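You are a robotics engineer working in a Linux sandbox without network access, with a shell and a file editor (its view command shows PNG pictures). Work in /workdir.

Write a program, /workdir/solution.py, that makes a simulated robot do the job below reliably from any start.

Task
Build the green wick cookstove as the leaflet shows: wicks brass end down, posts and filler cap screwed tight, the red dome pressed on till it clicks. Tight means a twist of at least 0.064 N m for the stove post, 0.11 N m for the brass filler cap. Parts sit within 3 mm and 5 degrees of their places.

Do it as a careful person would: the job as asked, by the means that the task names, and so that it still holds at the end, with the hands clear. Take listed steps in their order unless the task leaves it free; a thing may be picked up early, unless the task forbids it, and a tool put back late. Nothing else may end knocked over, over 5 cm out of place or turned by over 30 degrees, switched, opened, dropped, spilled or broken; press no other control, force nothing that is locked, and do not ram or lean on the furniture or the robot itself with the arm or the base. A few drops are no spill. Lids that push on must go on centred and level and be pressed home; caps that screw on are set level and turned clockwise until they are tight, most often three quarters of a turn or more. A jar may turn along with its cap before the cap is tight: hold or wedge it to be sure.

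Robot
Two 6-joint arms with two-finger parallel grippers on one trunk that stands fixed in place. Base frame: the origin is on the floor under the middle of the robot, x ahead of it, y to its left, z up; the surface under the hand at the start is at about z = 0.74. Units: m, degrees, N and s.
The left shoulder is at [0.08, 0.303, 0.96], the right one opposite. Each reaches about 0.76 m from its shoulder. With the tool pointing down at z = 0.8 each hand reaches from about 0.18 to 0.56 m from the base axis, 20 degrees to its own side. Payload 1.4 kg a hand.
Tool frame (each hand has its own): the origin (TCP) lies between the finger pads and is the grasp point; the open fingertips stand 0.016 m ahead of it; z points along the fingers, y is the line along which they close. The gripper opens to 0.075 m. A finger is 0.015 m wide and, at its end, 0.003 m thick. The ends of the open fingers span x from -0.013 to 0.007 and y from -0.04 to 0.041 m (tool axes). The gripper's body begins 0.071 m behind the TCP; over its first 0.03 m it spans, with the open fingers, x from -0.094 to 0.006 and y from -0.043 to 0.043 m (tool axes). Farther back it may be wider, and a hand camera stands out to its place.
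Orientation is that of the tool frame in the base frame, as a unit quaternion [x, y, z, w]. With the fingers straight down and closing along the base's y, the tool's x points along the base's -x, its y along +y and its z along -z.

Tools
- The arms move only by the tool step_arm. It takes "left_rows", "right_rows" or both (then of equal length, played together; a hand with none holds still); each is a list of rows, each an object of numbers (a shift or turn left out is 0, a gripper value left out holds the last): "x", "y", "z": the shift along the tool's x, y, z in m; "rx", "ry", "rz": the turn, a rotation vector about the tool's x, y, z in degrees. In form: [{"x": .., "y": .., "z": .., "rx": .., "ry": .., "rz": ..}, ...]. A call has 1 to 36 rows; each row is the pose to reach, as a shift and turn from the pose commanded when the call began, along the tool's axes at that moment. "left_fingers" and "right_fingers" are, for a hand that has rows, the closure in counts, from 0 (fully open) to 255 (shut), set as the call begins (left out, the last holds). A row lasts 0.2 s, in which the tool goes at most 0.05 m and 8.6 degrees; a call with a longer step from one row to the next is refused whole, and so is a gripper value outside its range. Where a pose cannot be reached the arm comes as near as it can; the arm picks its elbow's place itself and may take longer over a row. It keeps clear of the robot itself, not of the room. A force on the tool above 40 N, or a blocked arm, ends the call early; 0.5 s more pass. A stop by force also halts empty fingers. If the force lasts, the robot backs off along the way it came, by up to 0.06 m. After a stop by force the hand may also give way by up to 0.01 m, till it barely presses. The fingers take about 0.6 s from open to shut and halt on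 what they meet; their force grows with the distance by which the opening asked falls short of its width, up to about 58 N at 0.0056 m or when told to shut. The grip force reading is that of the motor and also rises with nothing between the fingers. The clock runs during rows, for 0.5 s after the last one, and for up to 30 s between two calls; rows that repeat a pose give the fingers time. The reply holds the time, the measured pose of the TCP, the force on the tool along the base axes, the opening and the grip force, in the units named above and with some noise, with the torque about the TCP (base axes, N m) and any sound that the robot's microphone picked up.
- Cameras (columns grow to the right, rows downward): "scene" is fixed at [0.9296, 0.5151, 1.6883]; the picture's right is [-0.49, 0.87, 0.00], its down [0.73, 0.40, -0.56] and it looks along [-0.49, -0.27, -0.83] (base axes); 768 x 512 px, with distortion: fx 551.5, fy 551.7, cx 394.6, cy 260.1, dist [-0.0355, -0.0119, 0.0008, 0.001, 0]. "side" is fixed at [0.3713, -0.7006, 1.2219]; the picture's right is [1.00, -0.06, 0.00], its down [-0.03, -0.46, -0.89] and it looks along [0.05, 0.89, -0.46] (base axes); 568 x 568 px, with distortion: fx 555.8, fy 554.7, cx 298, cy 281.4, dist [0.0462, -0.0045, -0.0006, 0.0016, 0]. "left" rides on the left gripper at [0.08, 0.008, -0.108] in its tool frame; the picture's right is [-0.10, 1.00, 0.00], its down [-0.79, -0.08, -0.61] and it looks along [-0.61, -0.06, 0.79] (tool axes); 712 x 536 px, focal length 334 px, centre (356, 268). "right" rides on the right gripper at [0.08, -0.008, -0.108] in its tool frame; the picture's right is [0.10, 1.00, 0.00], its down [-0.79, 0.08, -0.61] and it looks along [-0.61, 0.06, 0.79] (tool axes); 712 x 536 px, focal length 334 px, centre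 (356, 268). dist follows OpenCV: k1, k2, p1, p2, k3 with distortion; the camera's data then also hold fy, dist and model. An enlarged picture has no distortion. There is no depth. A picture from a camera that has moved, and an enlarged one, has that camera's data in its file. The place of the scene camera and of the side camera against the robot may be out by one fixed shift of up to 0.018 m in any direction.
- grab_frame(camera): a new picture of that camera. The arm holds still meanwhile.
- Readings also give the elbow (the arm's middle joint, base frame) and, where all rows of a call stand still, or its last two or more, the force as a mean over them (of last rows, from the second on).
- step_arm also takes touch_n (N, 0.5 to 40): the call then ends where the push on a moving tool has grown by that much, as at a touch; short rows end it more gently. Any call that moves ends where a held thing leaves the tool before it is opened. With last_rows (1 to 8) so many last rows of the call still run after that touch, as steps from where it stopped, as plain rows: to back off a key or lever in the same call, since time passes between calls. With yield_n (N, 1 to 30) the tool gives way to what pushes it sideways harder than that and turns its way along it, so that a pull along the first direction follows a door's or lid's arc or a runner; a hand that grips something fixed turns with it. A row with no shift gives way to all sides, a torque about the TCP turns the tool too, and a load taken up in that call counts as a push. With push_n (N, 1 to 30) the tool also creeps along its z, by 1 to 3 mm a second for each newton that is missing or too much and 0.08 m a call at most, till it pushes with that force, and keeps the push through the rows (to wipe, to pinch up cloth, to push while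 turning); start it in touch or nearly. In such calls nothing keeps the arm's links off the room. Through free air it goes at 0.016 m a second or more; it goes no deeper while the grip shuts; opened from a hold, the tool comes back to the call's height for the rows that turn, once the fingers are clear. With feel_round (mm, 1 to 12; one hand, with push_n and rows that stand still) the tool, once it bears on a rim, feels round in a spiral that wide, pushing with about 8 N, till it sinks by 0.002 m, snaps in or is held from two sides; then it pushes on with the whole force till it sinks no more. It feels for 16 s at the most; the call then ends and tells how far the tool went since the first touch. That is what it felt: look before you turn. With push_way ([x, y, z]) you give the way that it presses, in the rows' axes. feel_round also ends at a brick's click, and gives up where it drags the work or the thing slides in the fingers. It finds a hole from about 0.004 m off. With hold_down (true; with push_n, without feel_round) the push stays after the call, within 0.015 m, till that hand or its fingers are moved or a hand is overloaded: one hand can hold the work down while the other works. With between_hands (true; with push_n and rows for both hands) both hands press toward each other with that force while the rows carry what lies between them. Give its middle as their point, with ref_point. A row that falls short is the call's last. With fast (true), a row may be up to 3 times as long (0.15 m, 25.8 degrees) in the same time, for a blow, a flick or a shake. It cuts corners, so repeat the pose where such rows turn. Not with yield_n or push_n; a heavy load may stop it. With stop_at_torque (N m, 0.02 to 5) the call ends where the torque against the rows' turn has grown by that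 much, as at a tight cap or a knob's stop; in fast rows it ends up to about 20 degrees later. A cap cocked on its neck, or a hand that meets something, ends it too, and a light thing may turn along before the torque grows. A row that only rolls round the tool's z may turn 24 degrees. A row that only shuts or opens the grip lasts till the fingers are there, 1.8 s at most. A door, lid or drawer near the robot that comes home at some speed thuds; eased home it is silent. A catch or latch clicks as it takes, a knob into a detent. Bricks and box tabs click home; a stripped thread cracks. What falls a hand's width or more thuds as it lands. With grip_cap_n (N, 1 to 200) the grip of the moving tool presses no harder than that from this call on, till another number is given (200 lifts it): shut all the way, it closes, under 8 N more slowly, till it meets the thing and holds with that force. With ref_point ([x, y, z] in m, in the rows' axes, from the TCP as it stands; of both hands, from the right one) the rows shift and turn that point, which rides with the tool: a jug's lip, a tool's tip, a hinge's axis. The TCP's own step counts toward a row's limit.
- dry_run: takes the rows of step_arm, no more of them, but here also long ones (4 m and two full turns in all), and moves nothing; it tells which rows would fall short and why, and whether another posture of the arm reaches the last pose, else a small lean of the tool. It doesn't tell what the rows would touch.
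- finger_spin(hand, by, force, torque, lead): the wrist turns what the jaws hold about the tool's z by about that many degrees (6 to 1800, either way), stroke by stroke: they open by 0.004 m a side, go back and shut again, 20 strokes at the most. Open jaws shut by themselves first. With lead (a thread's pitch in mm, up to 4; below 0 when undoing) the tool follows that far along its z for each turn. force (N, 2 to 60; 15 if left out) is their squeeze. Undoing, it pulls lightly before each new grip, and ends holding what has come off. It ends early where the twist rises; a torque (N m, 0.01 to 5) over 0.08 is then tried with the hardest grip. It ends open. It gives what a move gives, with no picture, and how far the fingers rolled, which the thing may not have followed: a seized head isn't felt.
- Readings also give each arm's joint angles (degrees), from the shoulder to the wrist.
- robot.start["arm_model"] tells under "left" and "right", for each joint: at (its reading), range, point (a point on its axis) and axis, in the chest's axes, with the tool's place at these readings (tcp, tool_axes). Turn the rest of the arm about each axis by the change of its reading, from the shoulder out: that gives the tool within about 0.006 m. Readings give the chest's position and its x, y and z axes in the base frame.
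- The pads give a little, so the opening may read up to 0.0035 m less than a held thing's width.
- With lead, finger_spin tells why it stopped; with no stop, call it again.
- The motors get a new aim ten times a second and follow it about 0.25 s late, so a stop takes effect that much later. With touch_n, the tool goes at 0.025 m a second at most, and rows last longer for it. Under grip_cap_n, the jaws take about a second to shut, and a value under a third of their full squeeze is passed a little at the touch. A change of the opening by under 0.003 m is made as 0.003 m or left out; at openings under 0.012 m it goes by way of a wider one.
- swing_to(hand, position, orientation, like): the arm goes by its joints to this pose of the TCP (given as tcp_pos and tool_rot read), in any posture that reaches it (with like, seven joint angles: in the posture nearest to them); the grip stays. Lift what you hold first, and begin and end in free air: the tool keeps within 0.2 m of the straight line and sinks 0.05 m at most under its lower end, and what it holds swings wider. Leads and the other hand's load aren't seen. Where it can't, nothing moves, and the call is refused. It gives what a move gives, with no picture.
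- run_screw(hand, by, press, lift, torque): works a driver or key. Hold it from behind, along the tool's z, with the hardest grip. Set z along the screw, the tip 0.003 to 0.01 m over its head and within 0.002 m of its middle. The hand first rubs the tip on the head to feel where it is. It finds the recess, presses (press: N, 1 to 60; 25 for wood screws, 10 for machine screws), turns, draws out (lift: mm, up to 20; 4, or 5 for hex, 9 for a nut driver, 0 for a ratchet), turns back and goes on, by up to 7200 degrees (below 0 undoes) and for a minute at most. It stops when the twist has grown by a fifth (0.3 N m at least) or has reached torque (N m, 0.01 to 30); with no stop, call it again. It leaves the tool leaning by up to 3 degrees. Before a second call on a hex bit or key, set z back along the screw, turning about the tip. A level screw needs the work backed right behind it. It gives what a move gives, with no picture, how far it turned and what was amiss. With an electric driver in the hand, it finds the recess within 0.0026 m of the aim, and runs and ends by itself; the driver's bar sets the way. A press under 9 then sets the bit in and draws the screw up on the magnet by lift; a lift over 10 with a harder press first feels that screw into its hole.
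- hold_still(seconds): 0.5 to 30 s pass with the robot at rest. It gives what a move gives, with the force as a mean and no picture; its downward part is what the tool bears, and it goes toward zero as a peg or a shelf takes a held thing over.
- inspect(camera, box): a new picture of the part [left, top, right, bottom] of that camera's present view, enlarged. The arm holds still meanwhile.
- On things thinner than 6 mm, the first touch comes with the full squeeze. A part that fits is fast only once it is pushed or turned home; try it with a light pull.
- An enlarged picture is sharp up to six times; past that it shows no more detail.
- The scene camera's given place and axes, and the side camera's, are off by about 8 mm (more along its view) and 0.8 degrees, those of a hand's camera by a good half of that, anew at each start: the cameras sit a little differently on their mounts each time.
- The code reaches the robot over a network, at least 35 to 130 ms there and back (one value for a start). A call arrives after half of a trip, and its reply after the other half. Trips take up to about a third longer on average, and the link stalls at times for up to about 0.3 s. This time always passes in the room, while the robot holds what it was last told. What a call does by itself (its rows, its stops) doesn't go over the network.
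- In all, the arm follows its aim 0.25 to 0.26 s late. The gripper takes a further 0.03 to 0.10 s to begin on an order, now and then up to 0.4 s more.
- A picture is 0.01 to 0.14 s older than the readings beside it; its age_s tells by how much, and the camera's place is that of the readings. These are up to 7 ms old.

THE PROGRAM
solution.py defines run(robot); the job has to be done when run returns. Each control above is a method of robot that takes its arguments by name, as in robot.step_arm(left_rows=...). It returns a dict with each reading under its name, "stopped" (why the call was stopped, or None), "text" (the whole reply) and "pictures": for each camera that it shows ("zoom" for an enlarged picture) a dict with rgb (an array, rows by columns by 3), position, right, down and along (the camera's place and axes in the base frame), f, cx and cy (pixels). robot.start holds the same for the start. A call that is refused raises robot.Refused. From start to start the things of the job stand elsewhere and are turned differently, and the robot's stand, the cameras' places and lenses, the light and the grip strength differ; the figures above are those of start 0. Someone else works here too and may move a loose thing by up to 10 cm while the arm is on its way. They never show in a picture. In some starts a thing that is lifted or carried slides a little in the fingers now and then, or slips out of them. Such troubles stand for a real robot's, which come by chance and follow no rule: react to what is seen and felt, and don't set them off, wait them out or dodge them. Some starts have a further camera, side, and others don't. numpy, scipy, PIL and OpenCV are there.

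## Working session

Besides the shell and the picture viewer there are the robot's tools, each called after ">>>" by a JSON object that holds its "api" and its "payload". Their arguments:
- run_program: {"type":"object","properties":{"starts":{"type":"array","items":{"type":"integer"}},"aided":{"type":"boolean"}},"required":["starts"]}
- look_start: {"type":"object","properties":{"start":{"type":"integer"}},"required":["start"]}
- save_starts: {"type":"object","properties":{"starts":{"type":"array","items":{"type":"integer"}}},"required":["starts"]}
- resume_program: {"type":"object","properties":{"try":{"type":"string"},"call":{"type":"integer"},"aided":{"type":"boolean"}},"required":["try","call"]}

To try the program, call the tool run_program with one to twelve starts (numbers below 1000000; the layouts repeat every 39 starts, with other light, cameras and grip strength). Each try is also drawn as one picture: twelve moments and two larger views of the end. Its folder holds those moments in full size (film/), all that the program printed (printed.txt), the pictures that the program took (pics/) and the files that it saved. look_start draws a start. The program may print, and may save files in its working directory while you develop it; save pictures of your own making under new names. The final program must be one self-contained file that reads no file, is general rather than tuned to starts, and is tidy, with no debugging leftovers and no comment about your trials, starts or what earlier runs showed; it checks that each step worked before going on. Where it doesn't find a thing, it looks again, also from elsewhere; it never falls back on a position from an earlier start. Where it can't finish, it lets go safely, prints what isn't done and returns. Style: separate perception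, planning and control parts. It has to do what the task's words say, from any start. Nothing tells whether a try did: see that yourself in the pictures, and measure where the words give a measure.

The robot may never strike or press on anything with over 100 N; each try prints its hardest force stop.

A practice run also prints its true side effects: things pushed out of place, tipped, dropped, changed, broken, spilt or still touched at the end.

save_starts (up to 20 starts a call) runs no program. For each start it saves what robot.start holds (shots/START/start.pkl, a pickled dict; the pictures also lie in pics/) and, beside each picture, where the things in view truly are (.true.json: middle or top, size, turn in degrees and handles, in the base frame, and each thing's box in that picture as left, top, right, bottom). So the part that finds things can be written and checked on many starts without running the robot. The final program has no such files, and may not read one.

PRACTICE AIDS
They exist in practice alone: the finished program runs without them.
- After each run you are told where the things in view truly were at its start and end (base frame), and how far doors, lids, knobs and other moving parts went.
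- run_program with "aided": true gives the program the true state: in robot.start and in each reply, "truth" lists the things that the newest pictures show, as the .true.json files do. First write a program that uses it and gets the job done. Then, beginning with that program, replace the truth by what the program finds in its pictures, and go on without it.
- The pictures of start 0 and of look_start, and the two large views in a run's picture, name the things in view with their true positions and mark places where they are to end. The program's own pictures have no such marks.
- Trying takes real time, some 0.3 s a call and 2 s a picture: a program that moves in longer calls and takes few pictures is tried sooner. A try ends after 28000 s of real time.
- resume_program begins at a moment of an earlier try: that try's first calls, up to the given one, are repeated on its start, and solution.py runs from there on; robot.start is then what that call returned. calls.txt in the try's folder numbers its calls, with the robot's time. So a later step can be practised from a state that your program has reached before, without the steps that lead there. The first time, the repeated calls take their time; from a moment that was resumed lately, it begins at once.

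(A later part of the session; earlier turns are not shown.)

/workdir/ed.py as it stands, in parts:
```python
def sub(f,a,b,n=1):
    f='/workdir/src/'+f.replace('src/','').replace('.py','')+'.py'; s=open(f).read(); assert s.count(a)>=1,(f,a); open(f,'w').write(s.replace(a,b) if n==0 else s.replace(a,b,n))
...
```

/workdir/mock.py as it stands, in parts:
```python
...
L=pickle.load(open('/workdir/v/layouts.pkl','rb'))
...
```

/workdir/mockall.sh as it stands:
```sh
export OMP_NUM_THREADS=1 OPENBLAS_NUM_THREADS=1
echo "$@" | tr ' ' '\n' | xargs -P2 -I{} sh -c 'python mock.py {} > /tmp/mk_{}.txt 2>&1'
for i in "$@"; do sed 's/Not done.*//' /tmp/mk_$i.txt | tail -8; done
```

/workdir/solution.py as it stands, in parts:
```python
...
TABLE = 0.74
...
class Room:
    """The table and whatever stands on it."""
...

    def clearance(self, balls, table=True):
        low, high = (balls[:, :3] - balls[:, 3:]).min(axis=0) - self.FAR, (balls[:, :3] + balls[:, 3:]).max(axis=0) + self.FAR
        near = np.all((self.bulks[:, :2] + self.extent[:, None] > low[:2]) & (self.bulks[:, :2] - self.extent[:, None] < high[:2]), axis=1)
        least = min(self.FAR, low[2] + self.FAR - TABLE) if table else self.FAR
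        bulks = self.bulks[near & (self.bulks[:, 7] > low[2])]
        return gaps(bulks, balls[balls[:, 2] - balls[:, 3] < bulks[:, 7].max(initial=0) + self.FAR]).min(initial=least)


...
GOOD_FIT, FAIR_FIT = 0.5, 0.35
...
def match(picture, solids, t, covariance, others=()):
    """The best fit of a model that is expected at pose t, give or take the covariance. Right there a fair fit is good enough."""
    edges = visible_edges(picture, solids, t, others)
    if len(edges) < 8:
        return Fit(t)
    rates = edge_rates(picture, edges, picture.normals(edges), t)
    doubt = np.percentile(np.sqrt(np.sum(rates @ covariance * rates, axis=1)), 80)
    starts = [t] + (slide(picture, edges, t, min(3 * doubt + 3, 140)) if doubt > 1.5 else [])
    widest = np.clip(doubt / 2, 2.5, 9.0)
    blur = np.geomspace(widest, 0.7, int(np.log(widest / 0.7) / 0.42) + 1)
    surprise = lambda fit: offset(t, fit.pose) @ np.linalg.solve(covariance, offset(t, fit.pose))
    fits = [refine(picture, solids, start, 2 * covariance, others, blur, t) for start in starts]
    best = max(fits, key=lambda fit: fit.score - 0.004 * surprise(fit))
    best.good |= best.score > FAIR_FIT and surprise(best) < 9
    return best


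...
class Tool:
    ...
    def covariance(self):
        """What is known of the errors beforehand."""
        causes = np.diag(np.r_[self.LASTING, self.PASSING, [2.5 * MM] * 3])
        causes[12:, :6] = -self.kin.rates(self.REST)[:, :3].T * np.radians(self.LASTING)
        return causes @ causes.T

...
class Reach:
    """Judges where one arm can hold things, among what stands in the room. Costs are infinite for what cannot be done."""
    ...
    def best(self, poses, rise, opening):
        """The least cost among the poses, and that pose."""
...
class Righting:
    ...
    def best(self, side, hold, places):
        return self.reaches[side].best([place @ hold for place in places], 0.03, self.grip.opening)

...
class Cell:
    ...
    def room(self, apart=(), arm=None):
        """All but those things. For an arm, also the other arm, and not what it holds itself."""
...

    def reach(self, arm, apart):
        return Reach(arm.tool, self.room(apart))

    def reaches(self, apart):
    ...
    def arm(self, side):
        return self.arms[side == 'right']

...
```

```bash
cd /workdir && cat src/parts.py | sed -n 1,134p; cat t89.py t88.py mv.py
```

```text
from shapes import *
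from functools import cached_property, lru_cache

TABLE = 0.74
TUBES = [polar(36.76, 22.5 + 45 * k) for k in range(8)]
STUDS = [polar(87.9, a) for a in (-30, 90, 210)]
FINS = (30, 150, 270)
PEG, NECK, KNOB = polar(92.5, 30), polar(92.5, -90), polar(126, 135)
WICK_HOLES = [(36.0 * x, 40.0 * y) for y in (-0.5, 0.5) for x in (-1.5, -0.5, 0.5, 1.5)]
POST_HOLES = [(44.85 * x, 0.0) for x in (-1, 0, 1)]


def bulk(radius, low, high, at=(0, 0), bore=-1e3, half=(0, 0), turn=0.0):
    """An upright room-taker in mm: a rounded box, a rod or a tube."""
    return np.r_[np.array([at[0], at[1], half[0], half[1], bore, radius, low, high]) * MM, np.radians(turn)]


class Model:
    """How a thing looks and what room it takes. Its origin is the middle of its foot."""

    def __init__(self, name, body, bulks, details=()):
        self.name, self.body, self.details, self.bulks = name, body, list(details), np.array(bulks)
        self.solids = self.body + self.details
        self.height = self.bulks[:, 7].max()
        self.radius = np.max(np.hypot(*self.bulks[:, :2].T) + np.hypot(*self.bulks[:, 2:4].T) + self.bulks[:, 5])
        self.middle = UP * self.height / 2


def tank_model():
    body = [Lathe([(0, 0, 0), (112.1, 0, -0.3), (114.1, 6.8, -0.5), (114.1, 9.4, -0.5), (112.2, 9.5, 0), (112.2, 47.6, -1),
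                   (108.6, 54.7, -1), (99.4, 56.3, -1), (0, 56.3, 0)], GREEN),
            Lathe([(0, 91.4, 0), (64, 91.4, 1), (64, 100.9, 1), (60.7, 100.9, 1), (60.7, 95, 0.5), (25.8, 95, 0.3),
                   (25.8, 98.7, 0.3), (21.8, 104, 1), (0, 104, 0)]),
            Lathe([(0, 56, 0), (42, 56, 0), (42, 91.4, 0), (0, 91.4, 0)], sides=0)]
    details = [Lathe([(0, 55.3, 0), (5.85, 55.3, 1), (5.85, 63.3, -1), (4.85, 64.3, -1), (0, 64.3, 0)], WHITE, PEG),
               Lathe([(0, 55.3, 0), (10.2, 55.3, 0.5), (10.2, 66.5, -1), (9.5, 67.2, -1), (0, 67.2, 0)], BRASS, NECK),
               Spot(8.2, 67.2, (-1, 0, 1), NECK),
               Hull([rot_z(135) @ [r, *(polar(13.4, a) + (0, 74.6))] for r in (121, 130.8) for a in range(0, 360, 30)], DARK, 0.7),
               box((43, 120), (-3.5, 3.5), (71, 78.2), 135, weight=0)]
    for at in TUBES:
        details += [Lathe([(0, 95, 0), (5.96, 95, 0.7), (5.96, 100.9, 1), (0, 100.9, 0)], BRASS, at), Spot(3.9, 100.9, DARK, at)]
    details += [Lathe([(0, 55.3, 0), (2.45, 55.3, 1), (2.45, 66, -1), (1.45, 67, -1), (0, 67, 0)], WHITE, at) for at in STUDS]
    bulks = [bulk(113, 0, 56), bulk(43, 56, 95), bulk(64, 91, 101), bulk(24, 95, 104), bulk(6, 56, 64.5, PEG), bulk(10.2, 56, 67.2, NECK),
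             bulk(3, 71, 78, polar(85, 135), half=(40, 0), turn=135), bulk(5, 61, 88, KNOB, half=(0, 9), turn=135)]
    return Model('tank', body, bulks + [bulk(2.5, 56, 67, at) for at in STUDS], details)


def block_model(name, length, width, height, holes, bore):
    body = box((-length / 2, length / 2), (-width / 2, width / 2), (0, height), crease=1.0)
    return Model(name, [body] + [Spot(bore, height, ANY, at, 0.5) for at in holes], [bulk(0, 0, height, half=(length / 2, width / 2))])


def tube_model(name, radius, height, step=ANY):
    bore = radius - 0.5
    return Model(name, [Lathe([(bore, 0, 1), (radius, 0, 1), (radius, height, 1), (bore, height, 1), (bore, 0, 1)], step)],
                 [bulk(radius + 0.4, 0, height, bore=bore - 0.4)])


def cup_model(name, side, bore, step):
    """A squat part with that profile at its side and a hole in its foot."""
    radius, height = side[0][0], side[-1][1]
    mouth = Lathe([(0, 0, 0), (bore, 0, 3), (bore, 0.1, 0)], ANY, sides=0, solid=False)
    return Model(name, [Lathe([(0, 0, 0), *side, (0, height, 0)], step), mouth], [bulk(radius, 0, height)])


def ring_model():
    body = [Lathe([(67.9, 0, 0.5), (105, 0, 0.5), (105, 2.7, 1), (67.9, 2.7, 1), (67.9, 0, 0.5)], DARK)]
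    fin = [(71, 2.7), (102.5, 2.7), (102.5, 19.5), (98.4, 24.3), (40.3, 24.3), (40.3, 12.2)]
    details = [Lathe([(4.6, 0, 0), (8, 0, 0), (8, 2.7, 0), (4.6, 2.7, -1), (4.6, 0, 0)], DARK, at, 0, False) for at in STUDS]
    details += [Hull([rot_z(a) @ [r, y, z] for r, z in fin for y in (-2.3, 2.3)], DARK) for a in FINS]
    return Model('pot ring', body, [bulk(105, 0, 2.7, bore=68)] + [bulk(2.3, 3, 24.3, polar(71.4, a), half=(29, 0), turn=a) for a in FINS], details)


TANK = tank_model()
RING = ring_model()
WICK_BLOCK = block_model('wick block', 150, 84, 35.8, WICK_HOLES, 4.45)
POST_BLOCK = block_model('post block', 144.6, 60.6, 39.8, POST_HOLES, 8.0)
WICK = Model('wick', [Lathe([(0, 0, 0), (2.6, 0, -1), (3.66, 2, -1), (3.66, 39.7, 0.5), (0, 39.7, 0)], BRASS),
                      Lathe([(0, 39.7, 0), (3.9, 39.7, 0), (3.9, 67.7, -1), (3.07, 70, 1), (0, 70, 0)], WHITE)], [bulk(4, 0, 70)])
POST = Model('post', [Lathe([(0, 0, 0), (7, 0, 1), (7, 142, 1), (0, 142, 0)], DARK),
                      Lathe([(0, 142, 0), (3.5, 142, 0.5), (3.5, 151.5, -1), (1.5, 156, 1), (0, 156, 0)])], [bulk(7, 0, 142), bulk(3.5, 142, 156)])
INNER = tube_model('inner sleeve', 28.7, 65)
OUTER = tube_model('outer sleeve', 46.2, 80)
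SHIELD = tube_model('heat shield', 59.4, 95, GREEN)
SPREADER = Model('flame spreader', [Lathe([(0, 8, 0), (31, 8, 1), (31, 10.5, 1), (7, 10.5, 0.4), (7, 26, 0.7), (5, 28, 0.7), (0, 28, 0)])],
                 [bulk(31, 0, 10.5), bulk(7, 10.5, 28)])
CAP = cup_model('filler cap', [(14.1, 0, 1), (14.1, 14.2, -1), (13.3, 15.6, -1)], 11.37, BRASS)
DOME = cup_model('red dome', [(10.5, 0, 1), (10.5, 16, 0.7), (6, 21.1, 0.7)], 6.3, RED)
# What stands in the blocks, where, and with how much play (mm).
STOCK = {WICK_BLOCK: (WICK, WICK_HOLES, 0.4), POST_BLOCK: (POST, POST_HOLES, 0.7)}
HOLE_FLOOR = 8.0


def tipped(model, spot, heading, tilt=90):
    """The pose of a part that has its middle over the spot and rests on the spot's level, tilted toward the heading."""
    axes = rot_z(heading) @ rot([0, np.radians(tilt), 0])
    lowest = model.radius * np.sin(np.radians(tilt)) + model.height * max(0, -axes[2, 2])
    return pose(spot - axes @ model.middle * [1, 1, 0] + lowest * UP, axes)


def standing(t):
    """The pose set upright on the table."""
    return pose([t[0, 3], t[1, 3], TABLE], rot_z(bearing(t[:3, 0])))


def rolled(t):
    """The pose of a fallen part, turned about its own axis till its y axis is level."""
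    return pose(t[:3, 3], rot_z(bearing(t[:3, 2])) @ rot([0, np.arccos(t[2, 2]), 0]))


def stock_solids(model):
    """The parts that stand in a full block."""
    part, holes, _ = STOCK.get(model, (None, (), 0))
    return [solid.shifted((*at, HOLE_FLOOR)) for at in holes for solid in part.solids]


@lru_cache(maxsize=None)
def hand_solids(width):
    """Generous bodies of the gripper's parts, in the tool's axes, for an opening in whole mm."""
    solids = [box((-94, 6), (-50, 50), (-101, -66))]
    if width < 17:
        solids.append(box((-80, 8), (-width / 2 - 1, width / 2 + 1), (-66, -8)))
    knee = [(8, -1, -13), (8, 8, -13), (-28, -1, -13), (-28, 5, -13)]
    for corners in ([(8, -1, 18), (8, 3, 18), (-7, -1, 18), (-7, 3, 18)], [(8, -1, -66), (8, 34, -66), (-80, -1, -66), (-80, 20, -66)]):
        solids += [Hull([(x, side * (y + width / 2), z) for x, y, z in corners + knee]) for side in (1, -1)]
    return solids


def finger_outlines(width):
    lines = [([(7, 1.38, 15), (7, 6.56, -13.3), (7, 15.6, -35)], (0, 1, 0)),
             ([(6, 0, 16), (-5.25, 0, 16), (-15.3, 0, 6), (-35.7, 0, -25)], (0, -1, 0)),
             ([(7, 0.2, 13.2), (7, 2, 13.2)], (0, 0, 1))]
    return [Wire([(x, side * (y + width / MM / 2), z) for x, y, z in corners], np.multiply(out, (1, side, 1)), DARK)
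            for corners, out in lines for side in (1, -1)]
# view and bore hazards when taking the sleeves
import sys
args=sys.argv[1:]; sys.argv=sys.argv[:1]
from mock import *
for i in map(int,args):
    j=start(i); c=j.cell; c.survey(); f=j.fitter; s=''
    c.tank.local=pose([.46,.07,TABLE],rot_z(-140)); j.seats={m:seats_on(c.tank,m) for m in ASSEMBLY}
    for o in c.eyes.things:
        if o.model in (SPREADER,DOME,CAP,WICK): o.local=raised(o.local,-1)
    for model in (INNER,OUTER):
        part=c.things(model)[0]; seat=j.seats[model][0]; cost,arm,hold=f.plan(part,seat)
        if cost>3:
            spot=j.stopover(part,c.layout.spots(part,seat.pose,seat.rise))
            if spot is not None: cost,arm,hold=f.plan(part,spot)
        if hold is None: s+=' %s NONE'%model.name; continue
        target=part.pose@hold; above=outline(part)[:,2].max()-target[2,3]+.019; out,down=-target[2,0],-target[2,2]
        back=np.clip(((target[2,3]-TABLE+above+.035)*out-.055)/down,0,.1)
        T=[raised(target,above+.035)@pose(-back*np.array([-down,0,out])),raised(target,above),raised(target,.03)]
        bodies=[(o.model.solids,o.pose) for o in c.eyes.things if o is not part]
        hid=[np.mean(hidden_by(bodies,apply(t,CAMERA),outline(part))) for t in T]
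        room=c.room([part]); room.bulks[:,4]=-1; cl=Mover(arm.tool,.014).clearance(room,target)
        s+=' %s %.1f lean %d hid %.1f %.1f %.1f solid %.0f |'%(model.name[:5],cost,np.degrees(np.arccos(-hold[2,2])),*hid,cl*1e3)
        part.local=raised(part.local,-1)
    print(i,s,flush=True)
import sys
args=sys.argv[1:]; sys.argv=sys.argv[:1]
from mock import *
for i in map(int,args):
    t0=time.time(); j=start(i); c=j.cell; c.survey(); j.seats={m:seats_on(c.tank,m) for m in ASSEMBLY}
    for o in c.eyes.things:
        if o.model in (INNER,SPREADER,DOME,CAP,WICK): o.local=raised(o.local,-1)
    c.tank.local=pose([.477,.114,TABLE] if i%39!=34 else [.49,.24,TABLE],rot_z(-140))
    part=c.things(OUTER)[0]; seat=j.seats[OUTER][0]
    try: j.fetch(part,seat); j.fitter.fit(part,seat); ok='ok'
    except Trouble as e: ok=str(e)
    print(i,i%39,(c.arms[0].tool.shift*1e3).round(0),ok,[o[1:] if o[0]!='STAGE' else o[2].round(2) for o in OUT if o[0] in('PLAN','STAGE')],[o[:3] for o in OUT if o[0] in('HIT','REACH','TROUBLE')][:3],round(time.time()-t0),flush=True)
# mock with a thing moved by someone, and holds that sit deep: python mv.py SEED...
import sys
args=sys.argv[1:]; sys.argv=sys.argv[:1]+[a for a in args if a[0]=='-']
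from mock import *
ci,lu,tk=Fitter.close_in,Fitter.line_up,Fitter.take
G={}
def shove(f,thing):
    g=G['g']; c=f.cell; lay=c.layout
    for _ in range(300):
        d=g.uniform(.05,.1); t=pose(np.r_[polar(d,g.uniform(0,360)),0])@turned(thing.pose,g.uniform(-20,20))
        room=Room(bulks_at(o.model,o.pose) for o in c.eyes.things if not o.rides_on(thing) and not isinstance(o.parent,Tool))
        b=carry_balls(t,skin(thing.model))
        if room.clearance(b,table=False)>.012 and lay.inset(b[:,:2]).min()>-.01:
            G['moved']='%s (%.0f %.0f)->(%.0f %.0f) at part %d'%(thing.model.name,*thing.pose[:2,3]*1e3,*t[:2,3]*1e3,len(G['job'].done)); thing.local=t; thing.seat=None; return True
def close_in(f,arm,part,grip,hold):
    base=part.parent if isinstance(part.parent,Thing) else part
    if not G['moved'] and base.model is G['what'] and base.parent is None and base.model is not TANK and shove(f,base): raise Trouble('moved')
    return ci(f,arm,part,grip,hold)
def line_up(f,arm,seat):
    if not G['moved'] and G['what'] is TANK and seat.parent is f.cell.tank and len(G['job'].done)>=G['when'] and shove(f,f.cell.tank): raise Trouble('moved')
    return lu(f,arm,seat)
def take(f,arm,part,hold):
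    tk(f,arm,part,hold)
    if part.model in (DOME,CAP) and G['g'].random()<.5: part.local=inv(raised(inv(part.local),-G['g'].uniform(2.5,6.5)*MM))
Fitter.close_in,Fitter.line_up,Fitter.take=close_in,line_up,take
for i in [int(a) for a in args if a[0]!='-']:
    g=np.random.default_rng(i+5); t0=time.time(); j=start(i)
    G.update(g=g,job=j,moved='',what=[TANK,WICK_BLOCK,TANK,POST_BLOCK,TANK,RING,SHIELD,OUTER][i%8],when=g.integers(0,17))
    j.run(); print('MOVED',G['moved']); report(i,j,t0)
```

```bash
cd /workdir && cat src/eyes.py; cat mock.py
```

```text
from finding import *

ROAM = (np.array([0.15, -0.6]), np.array([0.92, 0.88]))
STANDING = spread([6, 6, 0.5], [0.1, 0.1, 3])
LYING = spread(4, [8, 8, 0.1])
HELD = spread([1.0, 1.5, 1.0], [1.5, 2.5, 1.5])


def leeway(frame):
    """How much a thing may have moved without notice: on the table, in the fingers or in its seat. Or an arm, as it pressed."""
    if isinstance(frame, Tool):
        return np.diag(np.r_[np.zeros(6), frame.PASSING ** 2, np.zeros(3)])
    if frame.fallen:
        return LYING / 9
    if frame.parent is None:
        return spread([2, 2, 0.02], [0.01, 0.01, 1.2])
    if isinstance(frame.parent, Tool):
        about = carry(inv(frame.local))
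        return about @ HELD @ about.T
    return spread(1, [1, 1, 0.6])


def cube(middle, half):
    return middle + half * np.r_[np.eye(3), -np.eye(3)]


def fit_floor(t, model):
    """The error that stays in any fit: a little every way, and more along the line of sight."""
    ray = inv(t)[:3, 3]
    return spread(0.05, 0.04) + block_diag(np.outer(ray, ray) * (0.06 * MM / max(model.radius, model.height / 2)) ** 2, np.zeros((3, 3)))


def take_picture(robot, camera, box=None):
    """The camera's picture, or that part of it enlarged."""
    if box is None:
        return Picture(robot.grab_frame(camera=camera)['pictures'][camera])
    return Picture(robot.inspect(camera=camera, box=[int(v) for v in box])['pictures']['zoom'])


def hand_screen(arm):
    return hand_solids(round(arm.width / MM)), arm.pose


def arm_screen(arm):
    """An arm up to its fingers, as it hides things from any camera but its own."""
    joints = arm.kin.frames(arm.tool.q)[0]
    links = np.concatenate([np.linspace(a, b, 7) for a, b in zip(joints[1:4], joints[2:5])])
    return [Balls(np.r_[carry_balls(arm.pose, BODY_BALLS), np.c_[links, np.full(len(links), 0.045)]] + [0, 0, 0, 0.005])], np.eye(4)


class FixedCamera:
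    """A camera that stands in the room. It only serves to see one thing against another."""

    def __init__(self, robot, name, belief):
        self.robot, self.name, self.belief, self.lens = robot, name, belief, Picture(robot.start['pictures'][name])
        self.camera = belief.enrol(Frame(self.lens.given), spread(14, 0.8))

    def picture(self, box):
        self.belief.loosen(self.camera, spread(0.7, 0))
        return take_picture(self.robot, self.name, box)


class Eyes:
    """Takes pictures, finds things in them and keeps the belief up to date. A source of pictures is an arm or a fixed camera."""

    def __init__(self, belief, arms):
        self.belief, self.arms, self.things = belief, arms, []

    def add(self, model, local, covariance, parent=None):
        thing = self.belief.enrol(Thing(model, local, parent), covariance)
        self.things.append(thing)
        return thing

    def doubt(self, *frames, share=1.0):
        """Allows for that share of the leeway of these things or tools."""
        for frame in filter(None, frames):
            self.belief.loosen(frame, share ** 2 * leeway(frame))

    def view(self, source, points=None):
        """A picture from that source, enlarged round those points if they are given."""
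        box, lens = None, source.lens
        if points is not None:
            pixels = np.clip(lens.pixels(apply(inv(source.camera.pose), points)), 0, lens.size)
            low, high = pixels.min(axis=0) - 10, pixels.max(axis=0) + 10
            half = lens.size / 2 * max(1 / 5, *((high - low) / lens.size))
            if half[0] < 0.4 * lens.size[0]:
                middle = np.clip((low + high) / 2, half, lens.size - half)
                box = np.r_[middle - half, middle + half]
        picture = source.picture(box)
        back = inv(source.camera.pose)
        bodies = [hand_screen(arm) for arm in self.arms if arm is source or apply(back @ arm.pose, (0, 0, -0.05))[2] > 0.12]
        bodies += [arm_screen(arm) for arm in self.arms if arm is not source]
        return View(picture, source.camera.pose, [(solids, back @ t) for solids, t in bodies], source.camera)

    def shows(self, source, eye, points, part):
        """Whether a fair share of these points of the part would show to that source, were it at the eye."""
        bodies = [(o.model.solids, o.pose) for o in self.things if o is not part]
        bodies += [screen(arm) for arm in self.arms if arm is not source for screen in (hand_screen, arm_screen)]
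        return np.mean(hidden_by(bodies, eye, points)) < 0.6

    def screens(self, view, model, t, apart=()):
        """The bodies that may hide a thing at pose t, in the camera's axes."""
        back = inv(view.camera)
        spot = lambda m, p: (apply(back @ p, m.middle), np.hypot(m.radius, m.height / 2))
        middle, size = spot(model, t)

        def in_line(other):
            at, reach = spot(other.model, other.pose)
            share = np.clip(at @ middle / (middle @ middle), 0, 1)
            return np.linalg.norm(at - share * middle) < reach + share * size

        return view.screens + [(o.model.solids, back @ o.pose) for o in self.things if o not in apart and in_line(o)]

    def fit(self, view, thing, more=0.0, drop=0.0):
        """Fits the thing to a picture, with more doubt than the belief has, or that much lower than it is believed to be."""
        covariance, t = self.belief.relative(thing, view.frame)[1] + more + spread(0.3, 0.1), raised(thing.pose, -drop)
        return match(view.picture, thing.model.solids, inv(view.camera) @ t, covariance, self.screens(view, thing.model, t, [thing]))

    def follow_slide(self, views, thing):
        """Allows for a held thing having slid down in the fingers, if its ends show better there."""
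        trials = {drop: [self.fit(view, thing, drop=drop) for view in views] for drop in np.arange(0, 0.03, 0.007)}
        gain = lambda drop: np.nansum([fit.ends - first.ends for fit, first in zip(trials[drop], trials[0]) if fit.good and first.count > 20])
        drop = max(trials, key=gain)
        if gain(drop) > 0.3:
            debug('SLID', thing.model.name, np.array([gain(drop) for drop in trials]))
            thing.correct(offset(thing.pose, raised(thing.pose, -drop)))
            self.belief.loosen(thing, spread([0, 0, 5], 0))

    def observe(self, views, thing, widely=False):
        """Measures the thing in pictures just taken, if need be farther round its place. Returns the best fit."""
        fits = [self.fit(view, thing) for view in views]
        best = max(fits, key=lambda fit: fit.score)
        if widely and best.score < 0.7:
            wide, view = max(((self.fit(view, thing, 16 * leeway(thing) + spread(2, 0.3)), view) for view in views), key=lambda pair: pair[0].score)
            if wide.score > max(GOOD_FIT, best.score) + 0.1:
                debug('WIDE', thing.model.name, round(best.score, 2))
                debug('observe', thing, view, wide)
                self.doubt(thing, share=4)
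                self.doubt(view.frame.parent)
                self.belief.sight(view.frame, thing, wide, fit_floor(wide.pose, thing.model))
                best, views = wide, [other for other in views if other is not view]
                fits = [self.fit(other, thing) for other in views]
        for view, fit in zip(views, fits):
            debug('observe', thing, view, fit)
            if fit.good:
                self.belief.sight(view.frame, thing, fit, fit_floor(fit.pose, thing.model))
        return best

    def look(self, sources, things, points=None, widely=(), carried=None):
        """Measures the things in a picture from each source, enlarging those points or else the things. Returns their best fits."""
        points = np.concatenate([outline(thing) for thing in things]) if points is None else points
        views, fits = [self.view(source, points) for source in sources], {}
        for thing in things:
            if thing is carried:
                self.follow_slide(views, thing)
            fits[thing] = self.observe(views, thing, thing in widely)
        return fits

    def observe_fingers(self, view, arm):
        """Measures where the camera sits on the hand from the outline of the wide open fingers."""
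        t, covariance = self.belief.relative(arm.tool, arm.camera)
        fit = match(view.picture, finger_outlines(arm.OPEN), t, covariance + spread(0.5, 0.2))
        debug('fingers', None, view, fit)
        if fit.score > 0.7:
            self.belief.sight(arm.camera, arm.tool, fit, spread(0.4, 0.5))
        return fit.score > 0.7

    def appraise(self, view, model, t, covariance, apart=()):
        """The score and the base frame pose of the best fit near t, with the thing's turn worked out. If the thing is known
        already, apart lists it and the parts that ride on it."""
        riders = [solid.shifted(o.local[:3, 3] / MM) for o in apart[1:] for solid in o.model.solids] if apart else stock_solids(model)
        body, details = (model.body, model.details + riders) if model.details else (model.body + riders, [])
        if apart and t[:3, 0] @ apart[0].pose[:3, 0] < 0:
            t = turned(t, 180)
        others = self.screens(view, model, t, apart)
        fit = match(view.picture, body, inv(view.camera) @ t, covariance, others)
        if details and fit.score > 0.3:
            turns = best_turns(view.picture, details, fit.pose, range(0, 360 if model is TANK else 120, 3), others + [(body, fit.pose)])
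            fit = max((match(view.picture, body + details, turned(fit.pose, turn), spread(2, [0.5, 0.5, 2]), others) for turn in turns[:2]),
                      key=lambda f: f.score)
        return fit.score * min(1.0, fit.count / 14), view.camera @ fit.pose

    def search(self, views, model, low=ROAM[0], high=ROAM[1], apart=(), covariance=spread([5, 5, 3], [0.5, 0.5, 3])):
        """Where on the table the pictures show such a thing, or None. Places that other things take are passed over."""
        taken = Room(bulks_at(o.model, o.pose) for o in self.things if o not in apart)
        core = skin(model) * [0.7, 0.7, 1, 1]
        offers = sorted(((likeness, t, view) for view in views for likeness, t in propose(view, MARKS[model], low, high)
                         if likeness > 0.15 and taken.clearance(carry_balls(t, core), table=False) > 0), key=lambda offer: -offer[0])
        rated = [(score * likeness ** 0.5, score, t) for likeness, start, view in offers[:5]
                 for score, t in [self.appraise(view, model, start, covariance, apart)]]
        debug('search', model, offers[:5], rated)
        merit, score, t = max(rated, key=lambda r: r[0], default=(0, 0, None))
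        return standing(t) if score > GOOD_FIT and merit > 0.3 else None

    def search_dropped(self, view, part, low, high):
        """The poses at which the picture may show a dropped part, on the table or on another thing, the likeliest first."""
        model, others = part.model, [o for o in self.things if o is not part]
        taken, bodies, rated = Room(bulks_at(o.model, o.pose) for o in others), [(o.model.solids, o.pose) for o in others], []
        for level in LEVELS:
            for likeness, base in propose(view, FALLEN_MARKS[model], low, high, 12, level * MM):
                t = base if model in MARKS else tipped(model, base[:3, 3], bearing(base[:3, 0]))
                axis = apply(t, np.linspace(0.2, 1.8, 9)[:, None] * model.middle)
                if (likeness > 0.08 and taken.clearance(np.r_[base[:3, 3] - 0.003 * UP, 0][None]) <= 0 < taken.clearance(np.c_[axis, np.zeros(9)])
                        and np.mean(hidden_by(bodies, view.camera[:3, 3], axis)) < 0.6):
                    fit = match(view.picture, model.solids, inv(view.camera) @ t, spread(4, [3, 3, 0.1]), self.screens(view, model, t, [part]))
                    if fit.score > FAIR_FIT and fit.count > 8:
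                        rated.append((fit.score * likeness ** 0.5, t))
        debug('dropped', model.name, [(round(m, 2), t[:3, 3]) for m, t in sorted(rated, key=lambda offer: -offer[0])])
        return [t for merit, t in sorted(rated, key=lambda offer: -offer[0]) if merit > 0.33]

    def make_out(self, arm, part):
        """Tells from a close look how a dropped part rests: upright, upside down, or on its side and which way round. Tells whether it showed."""
        model, middle = part.model, apply(part.pose, part.model.middle)
        view, spot = self.view(arm, cube(middle, model.height / 2 + 0.02)), np.r_[middle[:2], outline(part)[:, 2].min()]
        ways = range(0, 360, 30) if model in MARKS else bearing(part.pose[:3, 2]) + np.array([0, 180])
        options = [(tipped(model, spot, way), LYING, 0.0) for way in ways]
        options += [(tipped(model, spot, 0, tilt), STANDING, favour) for tilt, favour in ((0, 0.05), (180, 0.25)) if model in MARKS]
        fits = [(fit.score + np.nan_to_num(fit.ends) / 3 + favour, fit, t, doubt) for t, doubt, favour in options for fit in
                [match(view.picture, model.solids, inv(view.camera) @ t, doubt + spread(3, 0), self.screens(view, model, t, [part]))]]
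        _, fit, t, doubt = max(fits, key=lambda option: option[0])
        debug('MADE OUT', model.name, np.array([option[0] for option in fits]))
        self.belief.reset(part, t, None, 2 * doubt)
        debug('observe', part, view, fit)
        if fit.score > GOOD_FIT:
            self.belief.sight(view.frame, part, fit, fit_floor(fit.pose, model))
        return fit.score > GOOD_FIT
# offline kinematic mock: python mock.py START... (perfect perception; prints plans, troubles, collisions)
import sys,os,time,pickle,importlib.util,numpy as np
from build import build
src=build(); S=type(sys)('sol'); sys.modules['sol']=S
OUT=[]; VERB='-v' in sys.argv
def debug(tag,*a):
    if tag in('PLAN','TWIST','TROUBLE','TOW','STAGE','TOWED','HANDOVER') or (tag=='travel' and a[2] is None):
        OUT.append((tag,)+a)
        if VERB: print(tag,*(a if tag!='travel' else (a[0].side,a[0].pose[:3,3],a[1][:3,3])),flush=True)
S.debug=debug; S.U=np.r_[[1e3]*3,[57.3]*3]
open('/tmp/mock_%d.py'%os.getpid(),'w').write(src)
exec(compile(src,'/tmp/mock_%d.py'%os.getpid(),'exec'),S.__dict__)
from sol import *
np.set_printoptions(precision=3,suppress=True,linewidth=200)
M={m.name:m for m in vars(S).values() if isinstance(m,Model)}
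L=pickle.load(open('/workdir/v/layouts.pkl','rb'))
class Robot:
    Refused=KeyboardInterrupt
    def __init__(s):
        s.K={k:Kinematics(k) for k in('left','right')}; s.cmd={'left':pose([.3,.34,1.03],tool_axes(0,0)),'right':pose([.274,-.0075,.98],tool_axes(0,0))}
        s.w={k:.075 for k in s.K}; s.now=dict(s.cmd); s.fz=0; s.tz=0; s.job=None; s.seat=None; s.turned={}; s.rows=s.calls=s.pics=0; s.worst=[]
        s.start=s.reply(); s.start['pictures']={k:s.pic(k) for k in s.K}
    def pic(s,k,box=None):
        t=s.now[k]@s.K[k].camera_mount(); f,cx,cy=334,356,268
        if box is not None: z=712/(box[2]-box[0]); f,cx,cy=f*z,(cx-box[0])*z,(cy-box[1])*z
        return dict(rgb=np.zeros((536,712,3),np.uint8),f=f,cx=cx,cy=cy,position=t[:3,3],right=t[:3,0],down=t[:3,1],along=t[:3,2])
    def reply(s,text='',stopped=None):
        r=dict(text=text,stopped=stopped)
        for k,K in s.K.items():
            q=K.inverse(s.now[k])[0]
            r.update({k+'_tcp_pos':s.now[k][:3,3],k+'_joint angles':[-K.sign*q[0],q[1],0,q[2],q[3],90+K.sign*q[4],K.sign*q[5]],k+'_grip_width':s.w[k],k+'_wrist_force':[0,0,s.fz],k+'_ft_torque':[0,0,s.tz]})
        return r
    def grab_frame(s,camera): s.pics+=1; return dict(pictures={camera:s.pic(camera)})
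    def inspect(s,camera,box): s.pics+=1; return dict(pictures={'zoom':s.pic(camera,box)})
    def step_arm(s,**o):
        k='left' if 'left_rows' in o else 'right'; K=s.K[k]; cell=s.job.cell; A=next(a for a in cell.arms if a.side==k); s.calls+=1; s.rows+=len(o[k+'_rows'])+2.5
        if k+'_fingers' in o: s.w[k]=A.grip.thickness if o[k+'_fingers']==255 else .075*(1-o[k+'_fingers']/255)
        c0=last=s.cmd[k]; text=''; stopped=None; s.fz=s.tz=0
        gripped=[] if A.grip is None else [min([t for t in cell.eyes.things if A.grip in [GRIPS.get(t.model)]+HITCHES.get(t.model,[])],key=lambda t:np.linalg.norm(outline(t)-A.pose[:3,3],axis=1).min())]
        room=cell.room(gripped); B=cell.partner(A); bb=arm_balls(B.kin,B.pose,s.w[B.side])[::3]
        assert 1<=len(o[k+'_rows'])<=36
        for w in o[k+'_rows']:
            t=nudge(c0,np.r_[[w['x'],w['y'],w['z']],np.radians([w['rx'],w['ry'],w['rz']])]); d=offset(last,t)
            assert np.linalg.norm(d[:3])<.05*(3 if o.get('fast') else 1) and np.degrees(np.linalg.norm(d[3:]))<8.6*(3 if o.get('fast') else 1),d
            q,sl=K.inverse(t)
            if sl<0 or np.any(q<K.LOW-2) or np.any(q>K.HIGH+2): text='out of reach'; OUT.append(('REACH',k,sl,q)); break
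            last=t; ab=arm_balls(K,A.tool.at(q),s.w[k]); c=room.clearance(ab)
            if c<-0.001: OUT.append(('HIT',k,round(c*1e3,1),t[:3,3])); S.debug('HIT',k,t)
            c=(np.linalg.norm(ab[::3,None,:3]-bb[:,:3],axis=2)-ab[::3,3:]-bb[:,3]).min()
            if c<0.01: OUT.append(('ARMS',k,round(c*1e3,1)))
        s.cmd[k]=s.now[k]=last
        if A.load is not None and s.seat is not None:
            aside,h,_=s.seat.miss(A.tool.at(K.inverse(last)[0])@A.load.local)
            if aside<.004 and h<s.seat.rest: s.fz=(s.seat.rest-h)*1000; s.now[k]=raised(last,s.seat.rest-h); text='snap' if s.fz>4.2 else ''
        if A.load is None and A.grip is not None and gripped[0].model in THREADS:
            p=gripped[0]; s.turned[p]=s.turned.get(p,0)-np.degrees(rotvec(last[:3,:3]@c0[:3,:3].T)[2])
            if s.turned[p]>THREADS[p.model][1]: s.tz=.3; p.local[2,3]=p.seat.local[2,3]
        return s.reply(text,stopped)
def survey(cell):
    l=L[cell.robot.n]; cell.tank=cell.eyes.add(TANK,l['tank'].copy(),STANDING)
    for m in cell.LOOSE: cell.enrol(m,l[m.name].copy())
    cell.layout=Layout(cell.eyes.things)
    for a in cell.arms[::-1]: cell.park(a)
def observe(eyes,views,thing,widely=False):
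    n=max(len(visible_edges(v.picture,thing.model.solids,inv(v.camera)@thing.pose,eyes.screens(v,thing.model,thing.pose,[thing]))) for v in views)
    return Fit(thing.pose,score=.8*(n>=15),count=n)
def hunt(cell,model,spots,apart=(),**o):
    for arm in sorted(cell.arms,key=lambda arm:(arm.load is not None,np.linalg.norm(spots[0]-arm.kin.base))):
        if cell.face(arm,spots[0],0.38,lean=20): break
    return standing(next(t for t in apart if t.model is model).pose)
place=Fitter.place
def placing(f,arm,seat):
    f.cell.robot.seat=seat
    try: return place(f,arm,seat)
    finally: f.cell.robot.seat=None
Arm.loaded=lambda a,t,p,f:a.as_read(raised(t,f[2]/1e4))
Eyes.follow_slide=lambda *a:None
Cell.survey=survey; Eyes.observe=observe; Cell.hunt=hunt; Fitter.place=placing
def start(i):
    r=Robot(); r.n=i%39; r.job=j=Job(r); OUT.clear()
    if i>=39:
        g=np.random.default_rng(i)
        for a in j.cell.arms:
            e=g.multivariate_normal(np.zeros(15),a.tool.covariance())*.8; e[6:12]=0; a.tool.correct(e)
    return j
def report(i,j,t0):
    r=j.cell.robot; t=j.cell.tank.pose; s=[]
    plans={}
    for o in OUT:
        if o[0]=='PLAN': plans[o[1]]=max(plans.get(o[1],0),o[4]) if o[1]=='wick' else (plans[o[1]]+'/' if o[1] in plans else '')+o[2][0].upper()+str(o[4])
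    print('%2d'%i,'(%d)'%(i%39),'done',len(j.done),'tank %.0f %.0f %.0f in %.0f'%(t[0,3]*1e3,t[1,3]*1e3,bearing(t[:3,0]),j.cell.layout.inset(t[None,:2,3])[0]*1e3),
      'tow',''.join(o[1][0]+str(o[4]) for o in OUT if o[0]=='TOW'),'HANDOVER'*any(o[0]=='HANDOVER' for o in OUT),'stage',''.join(o[1].split()[-1][0] for o in OUT if o[0]=='STAGE'),
      'lean',' '.join('%s%s'%(k.split()[0][0] if 'sleeve' in k else k.split()[-1][:2],v) for k,v in plans.items()),
      'twist',' '.join('%d/%d%s'%(o[3],o[5],'!'*bool(o[6])) for o in OUT if o[0]=='TWIST'),'calls %d pics %d %.0fs cpu %.0f'%(r.calls,r.pics,r.rows*.2,time.time()-t0),flush=True)
    bad=[o for o in OUT if o[0] in('TROUBLE','HIT','ARMS','REACH')]; seen={}
    for o in bad: seen.setdefault((o[0],str(o[1])),[]).append(o)
    for k,v in seen.items(): print('     ',len(v),'x',*min(v,key=lambda o:o[2] if len(o)>2 else 0),flush=True)
if __name__=='__main__':
    for i in [int(a) for a in sys.argv[1:] if a[0]!='-']:
        t0=time.time(); j=start(i)
        if '-a' in sys.argv: j.assemble=lambda:0
        j.run(); report(i,j,t0)
```

```bash
cd /workdir && cp -r src bak/src_1845 && cp solution.py bak/solution_1845.py && cat ed.py && python - <<'E'
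from ed import *
sub('vision',"""    \"\"\"The best fit of a model that is expected at pose t, give or take the covariance. Right there a fair fit is good enough.\"\"\"""",
"""    \"\"\"The best fit of a model that is expected at pose t, give or take the covariance. The farther off it is, the better it must be.\"\"\"""")
sub('vision',"""    best.good |= best.score > FAIR_FIT and surprise(best) < 9
""","""    best.good = best.score > (FAIR_FIT if surprise(best) < 9 else GOOD_FIT + 0.1 * (surprise(best) > 25))
""")
sub('work',"""    def reach(self, arm, apart):
        return Reach(arm.tool, self.room(apart))
""","""    def reach(self, arm, apart):
        return Reach(arm.tool, self.room(apart).filled())
""")
sub('room',"""    def clearance(self, balls, table=True):""","""    def filled(self):
        \"\"\"The same room with no hollow in the things that stand on the table.\"\"\"
        bulks = self.bulks.copy()
        bulks[bulks[:, 6] < TABLE + 0.01, 4] = -1
        return Room([bulks])

    def clearance(self, balls, table=True):""")
E
cat > t93.py <<'E'
import sys
args=sys.argv[1:]; sys.argv=sys.argv[:1]
from mock import *
for i in map(int,args):
    print(i,{k:(v[:2,3]*1e3).round(0).tolist() for k,v in L[i].items()})
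E
python t93.py 34 22; sh mockall.sh 34 73
```

```text
def sub(f,a,b,n=1):
    f='/workdir/src/'+f.replace('src/','').replace('.py','')+'.py'; s=open(f).read(); assert s.count(a)>=1,(f,a); open(f,'w').write(s.replace(a,b) if n==0 else s.replace(a,b,n))
def swap(f,start,end,new):
    """replaces from the line starting with `start` up to (not including) the one starting with `end`"""
    f='/workdir/src/'+f.replace('src/','').replace('.py','')+'.py'; s=open(f).read(); i=s.index(start); j=len(s) if end is None else s.index(end,i+len(start)); open(f,'w').write(s[:i]+new+s[j:])
34 {'tank': [587.0, 207.0], 'inner sleeve': [447.0, 672.0], 'outer sleeve': [765.0, 503.0], 'heat shield': [622.0, 447.0], 'flame spreader': [411.0, 274.0], 'pot ring': [749.0, -63.0], 'wick block': [457.0, 453.0], 'post block': [411.0, -80.0], 'red dome': [602.0, -38.0], 'filler cap': [554.0, -38.0]}
22 {'tank': [630.0, 106.0], 'inner sleeve': [534.0, 539.0], 'outer sleeve': [783.0, 512.0], 'heat shield': [604.0, 321.0], 'flame spreader': [438.0, 132.0], 'pot ring': [705.0, -157.0], 'wick block': [445.0, 334.0], 'post block': [461.0, -243.0], 'red dome': [460.0, -108.0], 'filler cap': [424.0, -48.0]}
34 (34) done 18 tank 482 229 -101 in 105 tow t19p51p19  stage ssr lean spL20/L20 doR40 caL28 wi20 iL20 oL76/L20 poL28/L24/L16 shL28 riR40/L20 twist 39/120 14/120 19/120 14/120 calls 740 pics 259 1080s cpu 70
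73 (34) done 18 tank 482 229 -101 in 105 tow t19p51p19  stage ssr lean spL20/L20 doR40 caL28 wi20 iL20 oL76/L20 poL28/L24/L16 shL28 riR40/L20 twist 39/120 14/120 19/120 14/120 calls 735 pics 259 1088s cpu 71
```

```bash
cd /workdir && export OMP_NUM_THREADS=1 OPENBLAS_NUM_THREADS=1; python t89.py 34 73 112 22; grep -n "def tool_axes" -A8 src/kin.py; cat src/routes.py | sed -n 1,113p
```

```text
34  inner 0.1 lean 19 hid 0.0 0.0 0.0 solid 45 | outer 16.1 lean 76 hid 0.0 0.0 0.0 solid 2 |
73  inner 0.1 lean 19 hid 0.0 0.0 0.0 solid 45 | outer 16.1 lean 76 hid 0.0 0.0 0.0 solid 2 |
112  inner 0.1 lean 19 hid 0.0 0.0 0.0 solid 45 | outer 16.1 lean 76 hid 0.0 0.0 0.0 solid 2 |
22  inner 0.1 lean 19 hid 0.0 0.0 0.0 solid 45 | outer 10.3 lean 72 hid 0.0 0.0 0.0 solid 9 |
91:def tool_axes(heading, lean):
92-    """Jaws level, fingers leaning from straight down toward the compass heading (degrees)."""
93-    s, c = np.sin(np.radians(lean)), np.cos(np.radians(lean))
94-    return rot_z(heading) @ np.array([[-c, 0, s], [0, 1, 0], [-s, 0, -c]])
95-
96-
97-class Kinematics:
98-    """One arm. Angles in degrees: swing, shoulder, elbow, wrist pitch, wrist yaw, roll."""
99-    UPPER, FORE, FORE_SIDE, WRIST, HAND, CRANK, SHOULDER = 0.264, 0.245, 0.06, 0.074, 0.1663, 0.044, 0.02
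from eyes import *


class Mover:
    """An arm as the planner sees it: its opening and the balls of what it carries, in the tool's axes."""
    CRUISE = 0.125

    def __init__(self, tool, width, load=None):
        self.tool, self.kin, self.width, self.load = tool, tool.kin, width, load

    def stretch(self, t, margin=3.0):
        """How much more the arm could stretch at this pose (m); below 0 where it cannot take the pose."""
        (q, slack), camera = self.kin.inverse(t), apply(t, CAMERA)
        clear_of_trunk = np.linalg.norm((camera - self.kin.base)[:2]) > 0.1 + margin / 100 and camera[0] > 0.09 + margin / 50
        if slack < 0 or not clear_of_trunk:
            return -1.0
        read, read_slack = self.kin.inverse(pose(-self.tool.shift) @ t)
        read -= self.tool.lasting
        inside = np.all(np.minimum(q + 2, read) > self.kin.LOW + margin) and np.all(np.maximum(q - 2, read) < self.kin.HIGH - margin)
        return slack - 1.6 * max(0.0, slack - read_slack) if inside and abs(q[0]) < 100 and q[2] < 150 else -1.0

    def clearance(self, room, t):
        least = room.clearance(arm_balls(self.kin, t, self.width))
        return least if self.load is None else min(least, room.clearance(carry_balls(t, self.load)))

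    def passes(self, room, poses, gap, slack=0.001):
        return all(self.stretch(t) > slack for t in poses) and all(self.clearance(room, t) > gap for t in poses)

    def sweep(self, a, b):
        """Poses from a to b that swing round the shoulder."""
        spoke_a, spoke_b = a[:3, 3] - self.kin.base, b[:3, 3] - self.kin.base
        about = lambda degrees: pose(self.kin.base) @ pose(axes=rot_z(degrees)) @ pose(-self.kin.base)
        swing = wrap(bearing(spoke_b) - bearing(spoke_a))
        back = about(-swing) @ b
        count = int(max(np.linalg.norm(spoke_b - spoke_a) / 0.02, np.degrees(np.linalg.norm(offset(a, back)[3:])) / 5)) + 1
        return [about(swing * share) @ blend(a, back, share) for share in np.arange(1, count + 1) / count]

    def drawn_in(self, t, height, pull):
        """The pose lifted to that height and drawn toward the shoulder, at least by pull and as far as reach demands."""
        inward = unit((self.kin.base - t[:3, 3]) * [1, 1, 0])
        poses = [pose(inward * d) @ raised(t, max(0.0, height - t[2, 3])) for d in pull + np.arange(0, 0.2, 0.01)]
        t = next((p for p in poses if self.kin.inverse(p)[1] > 0.008 + max(0.0, 1.6 * inward @ self.tool.shift)), poses[0])
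        bent = max(0.0, self.tool.reading(t)[3] - 78) * (self.load is None)
        return t @ pose(axes=rot([0, -np.radians(bent), 0]))

    def column(self, t, height):
        """The highest pose within reach straight above t, up to that height."""
        rises = itertools.takewhile(lambda h: self.stretch(raised(t, h), 1.0) > 0.003, np.arange(0.005, height - t[2, 3], 0.005))
        return raised(t, max(rises, default=0.0))

    def way_out(self, room, t, height):
        """Poses that lead the open fingers up to that height, and backward as far as reach demands and the room allows."""
        back, poses = pose(0.01 * unit(t[:3, 0] * [1, 1, 0])), [self.column(t, height)]
        while poses[-1][2, 3] < height - 0.008 and len(poses) < 8 and self.passes(room, [back @ poses[-1]], 3 * MM):
            poses.append(self.column(back @ poses[-1], height))
        return poses

    def through(self, stops):
        return [t for a, b in zip(stops, stops[1:]) if not np.allclose(a, b) for t in self.sweep(a, b)] or stops[-1:]

    def detour(self, start, goal, free):
        """Grows trees of random moves from both ends till a free move joins them. Returns the poses on that way, or None."""
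        random, trees = np.random.default_rng(0), ([[start]], [[goal]])
        for k in range(900):
            near, far = trees[k % 2], trees[1 - k % 2]
            path = near[random.integers(len(near))]
            shift, (turn, nod) = random.normal([0, 0, 0.015], 0.04), random.normal(0, [14, 0.12])
            t = pose(path[-1][:3, 3] + shift, rot_z(turn) @ path[-1][:3, :3] @ rot([0, nod, 0]))
            if free(self.sweep(path[-1], t)):
                near.append(path + [t])
                other = min(far, key=lambda p: np.linalg.norm((p[-1] - t)[:3, 3]))
                if free(self.sweep(t, other[-1])):
                    rest, stops = (near[-1] + other[::-1])[::-1 if k % 2 else 1][1:], [start]
                    while rest:
                        far = next((i for i in range(len(rest) - 1, 0, -1) if free(self.sweep(stops[-1], rest[i]))), 0)
                        stops, rest = stops + [rest[far]], rest[far + 1:]
                    return self.through(stops)
        return None

    def route(self, room, start, goal, wander=False):
        """Poses that lead from start to goal clear of everything, or None: up, across and down, or else by any detour."""
        ends = [(t[:3, 3], self.clearance(room, t)) for t in (start, goal)]
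        if ends[1][1] <= 0 or self.stretch(goal, 0) <= 0:
            return None

        def free(poses, gap):
            needed = lambda t: min(gap, *(least - 0.001 + 0.1 * np.linalg.norm(t[:3, 3] - at) for at, least in ends))
            return all(self.stretch(t, 0) > 0 for t in poses) and all(self.clearance(room, t) >= needed(t) for t in poses)

        if wander:
            return self.detour(start, goal, lambda poses: free(poses, 0.005))
        heights = min(start[2, 3], goal[2, 3]) + np.arange(0, 0.32, 0.03)
        if np.linalg.norm((goal - start)[:2, 3]) > 0.06:
            cruise = TABLE + self.CRUISE + (0 if self.load is None else -np.min(self.load[:, :3] @ goal[2, :3]))
            heights = sorted(heights, key=lambda h: h - cruise if h > cruise else 1 + cruise - h)
        for gap, pull, height in itertools.product((0.015, 0.007), (0.0, 0.06, 0.14), heights):
            poses = self.through([start, self.column(start, height), self.drawn_in(start, height, pull),
                                  self.drawn_in(goal, height, pull), self.column(goal, height), goal])
            if free(poses, gap):
                return poses
        return None

    def vantages(self, room, point, distance, lean=25, veer=0):
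        """Tool poses whose camera shows the point in front of the fingers, those nearest to the wish first."""
        toward = bearing(point - self.kin.base)
        wishes = itertools.product(distance * np.array([1, 1.2, 1.45, 1.8, 2.3]), range(-5, 66, 10), range(-90, 91, 15), (20, 12, 28))
        cost = lambda w: abs(np.log(w[0] / distance)) * 3 + abs(w[1] - lean) / 25 + abs(w[2] - veer) / 35 + abs(w[3] - 20) / 12
        for far, leaning, veering, early in sorted(wishes, key=cost):
            axes = tool_axes(toward + veering, leaning)
            ray = tool_axes(toward + veering, leaning + CAMERA_PITCH - early)[:, 2]
            t = pose(point - far * ray - axes @ CAMERA, axes)
            if self.passes(room, [t], 0.025, 0.006):
                yield t
```

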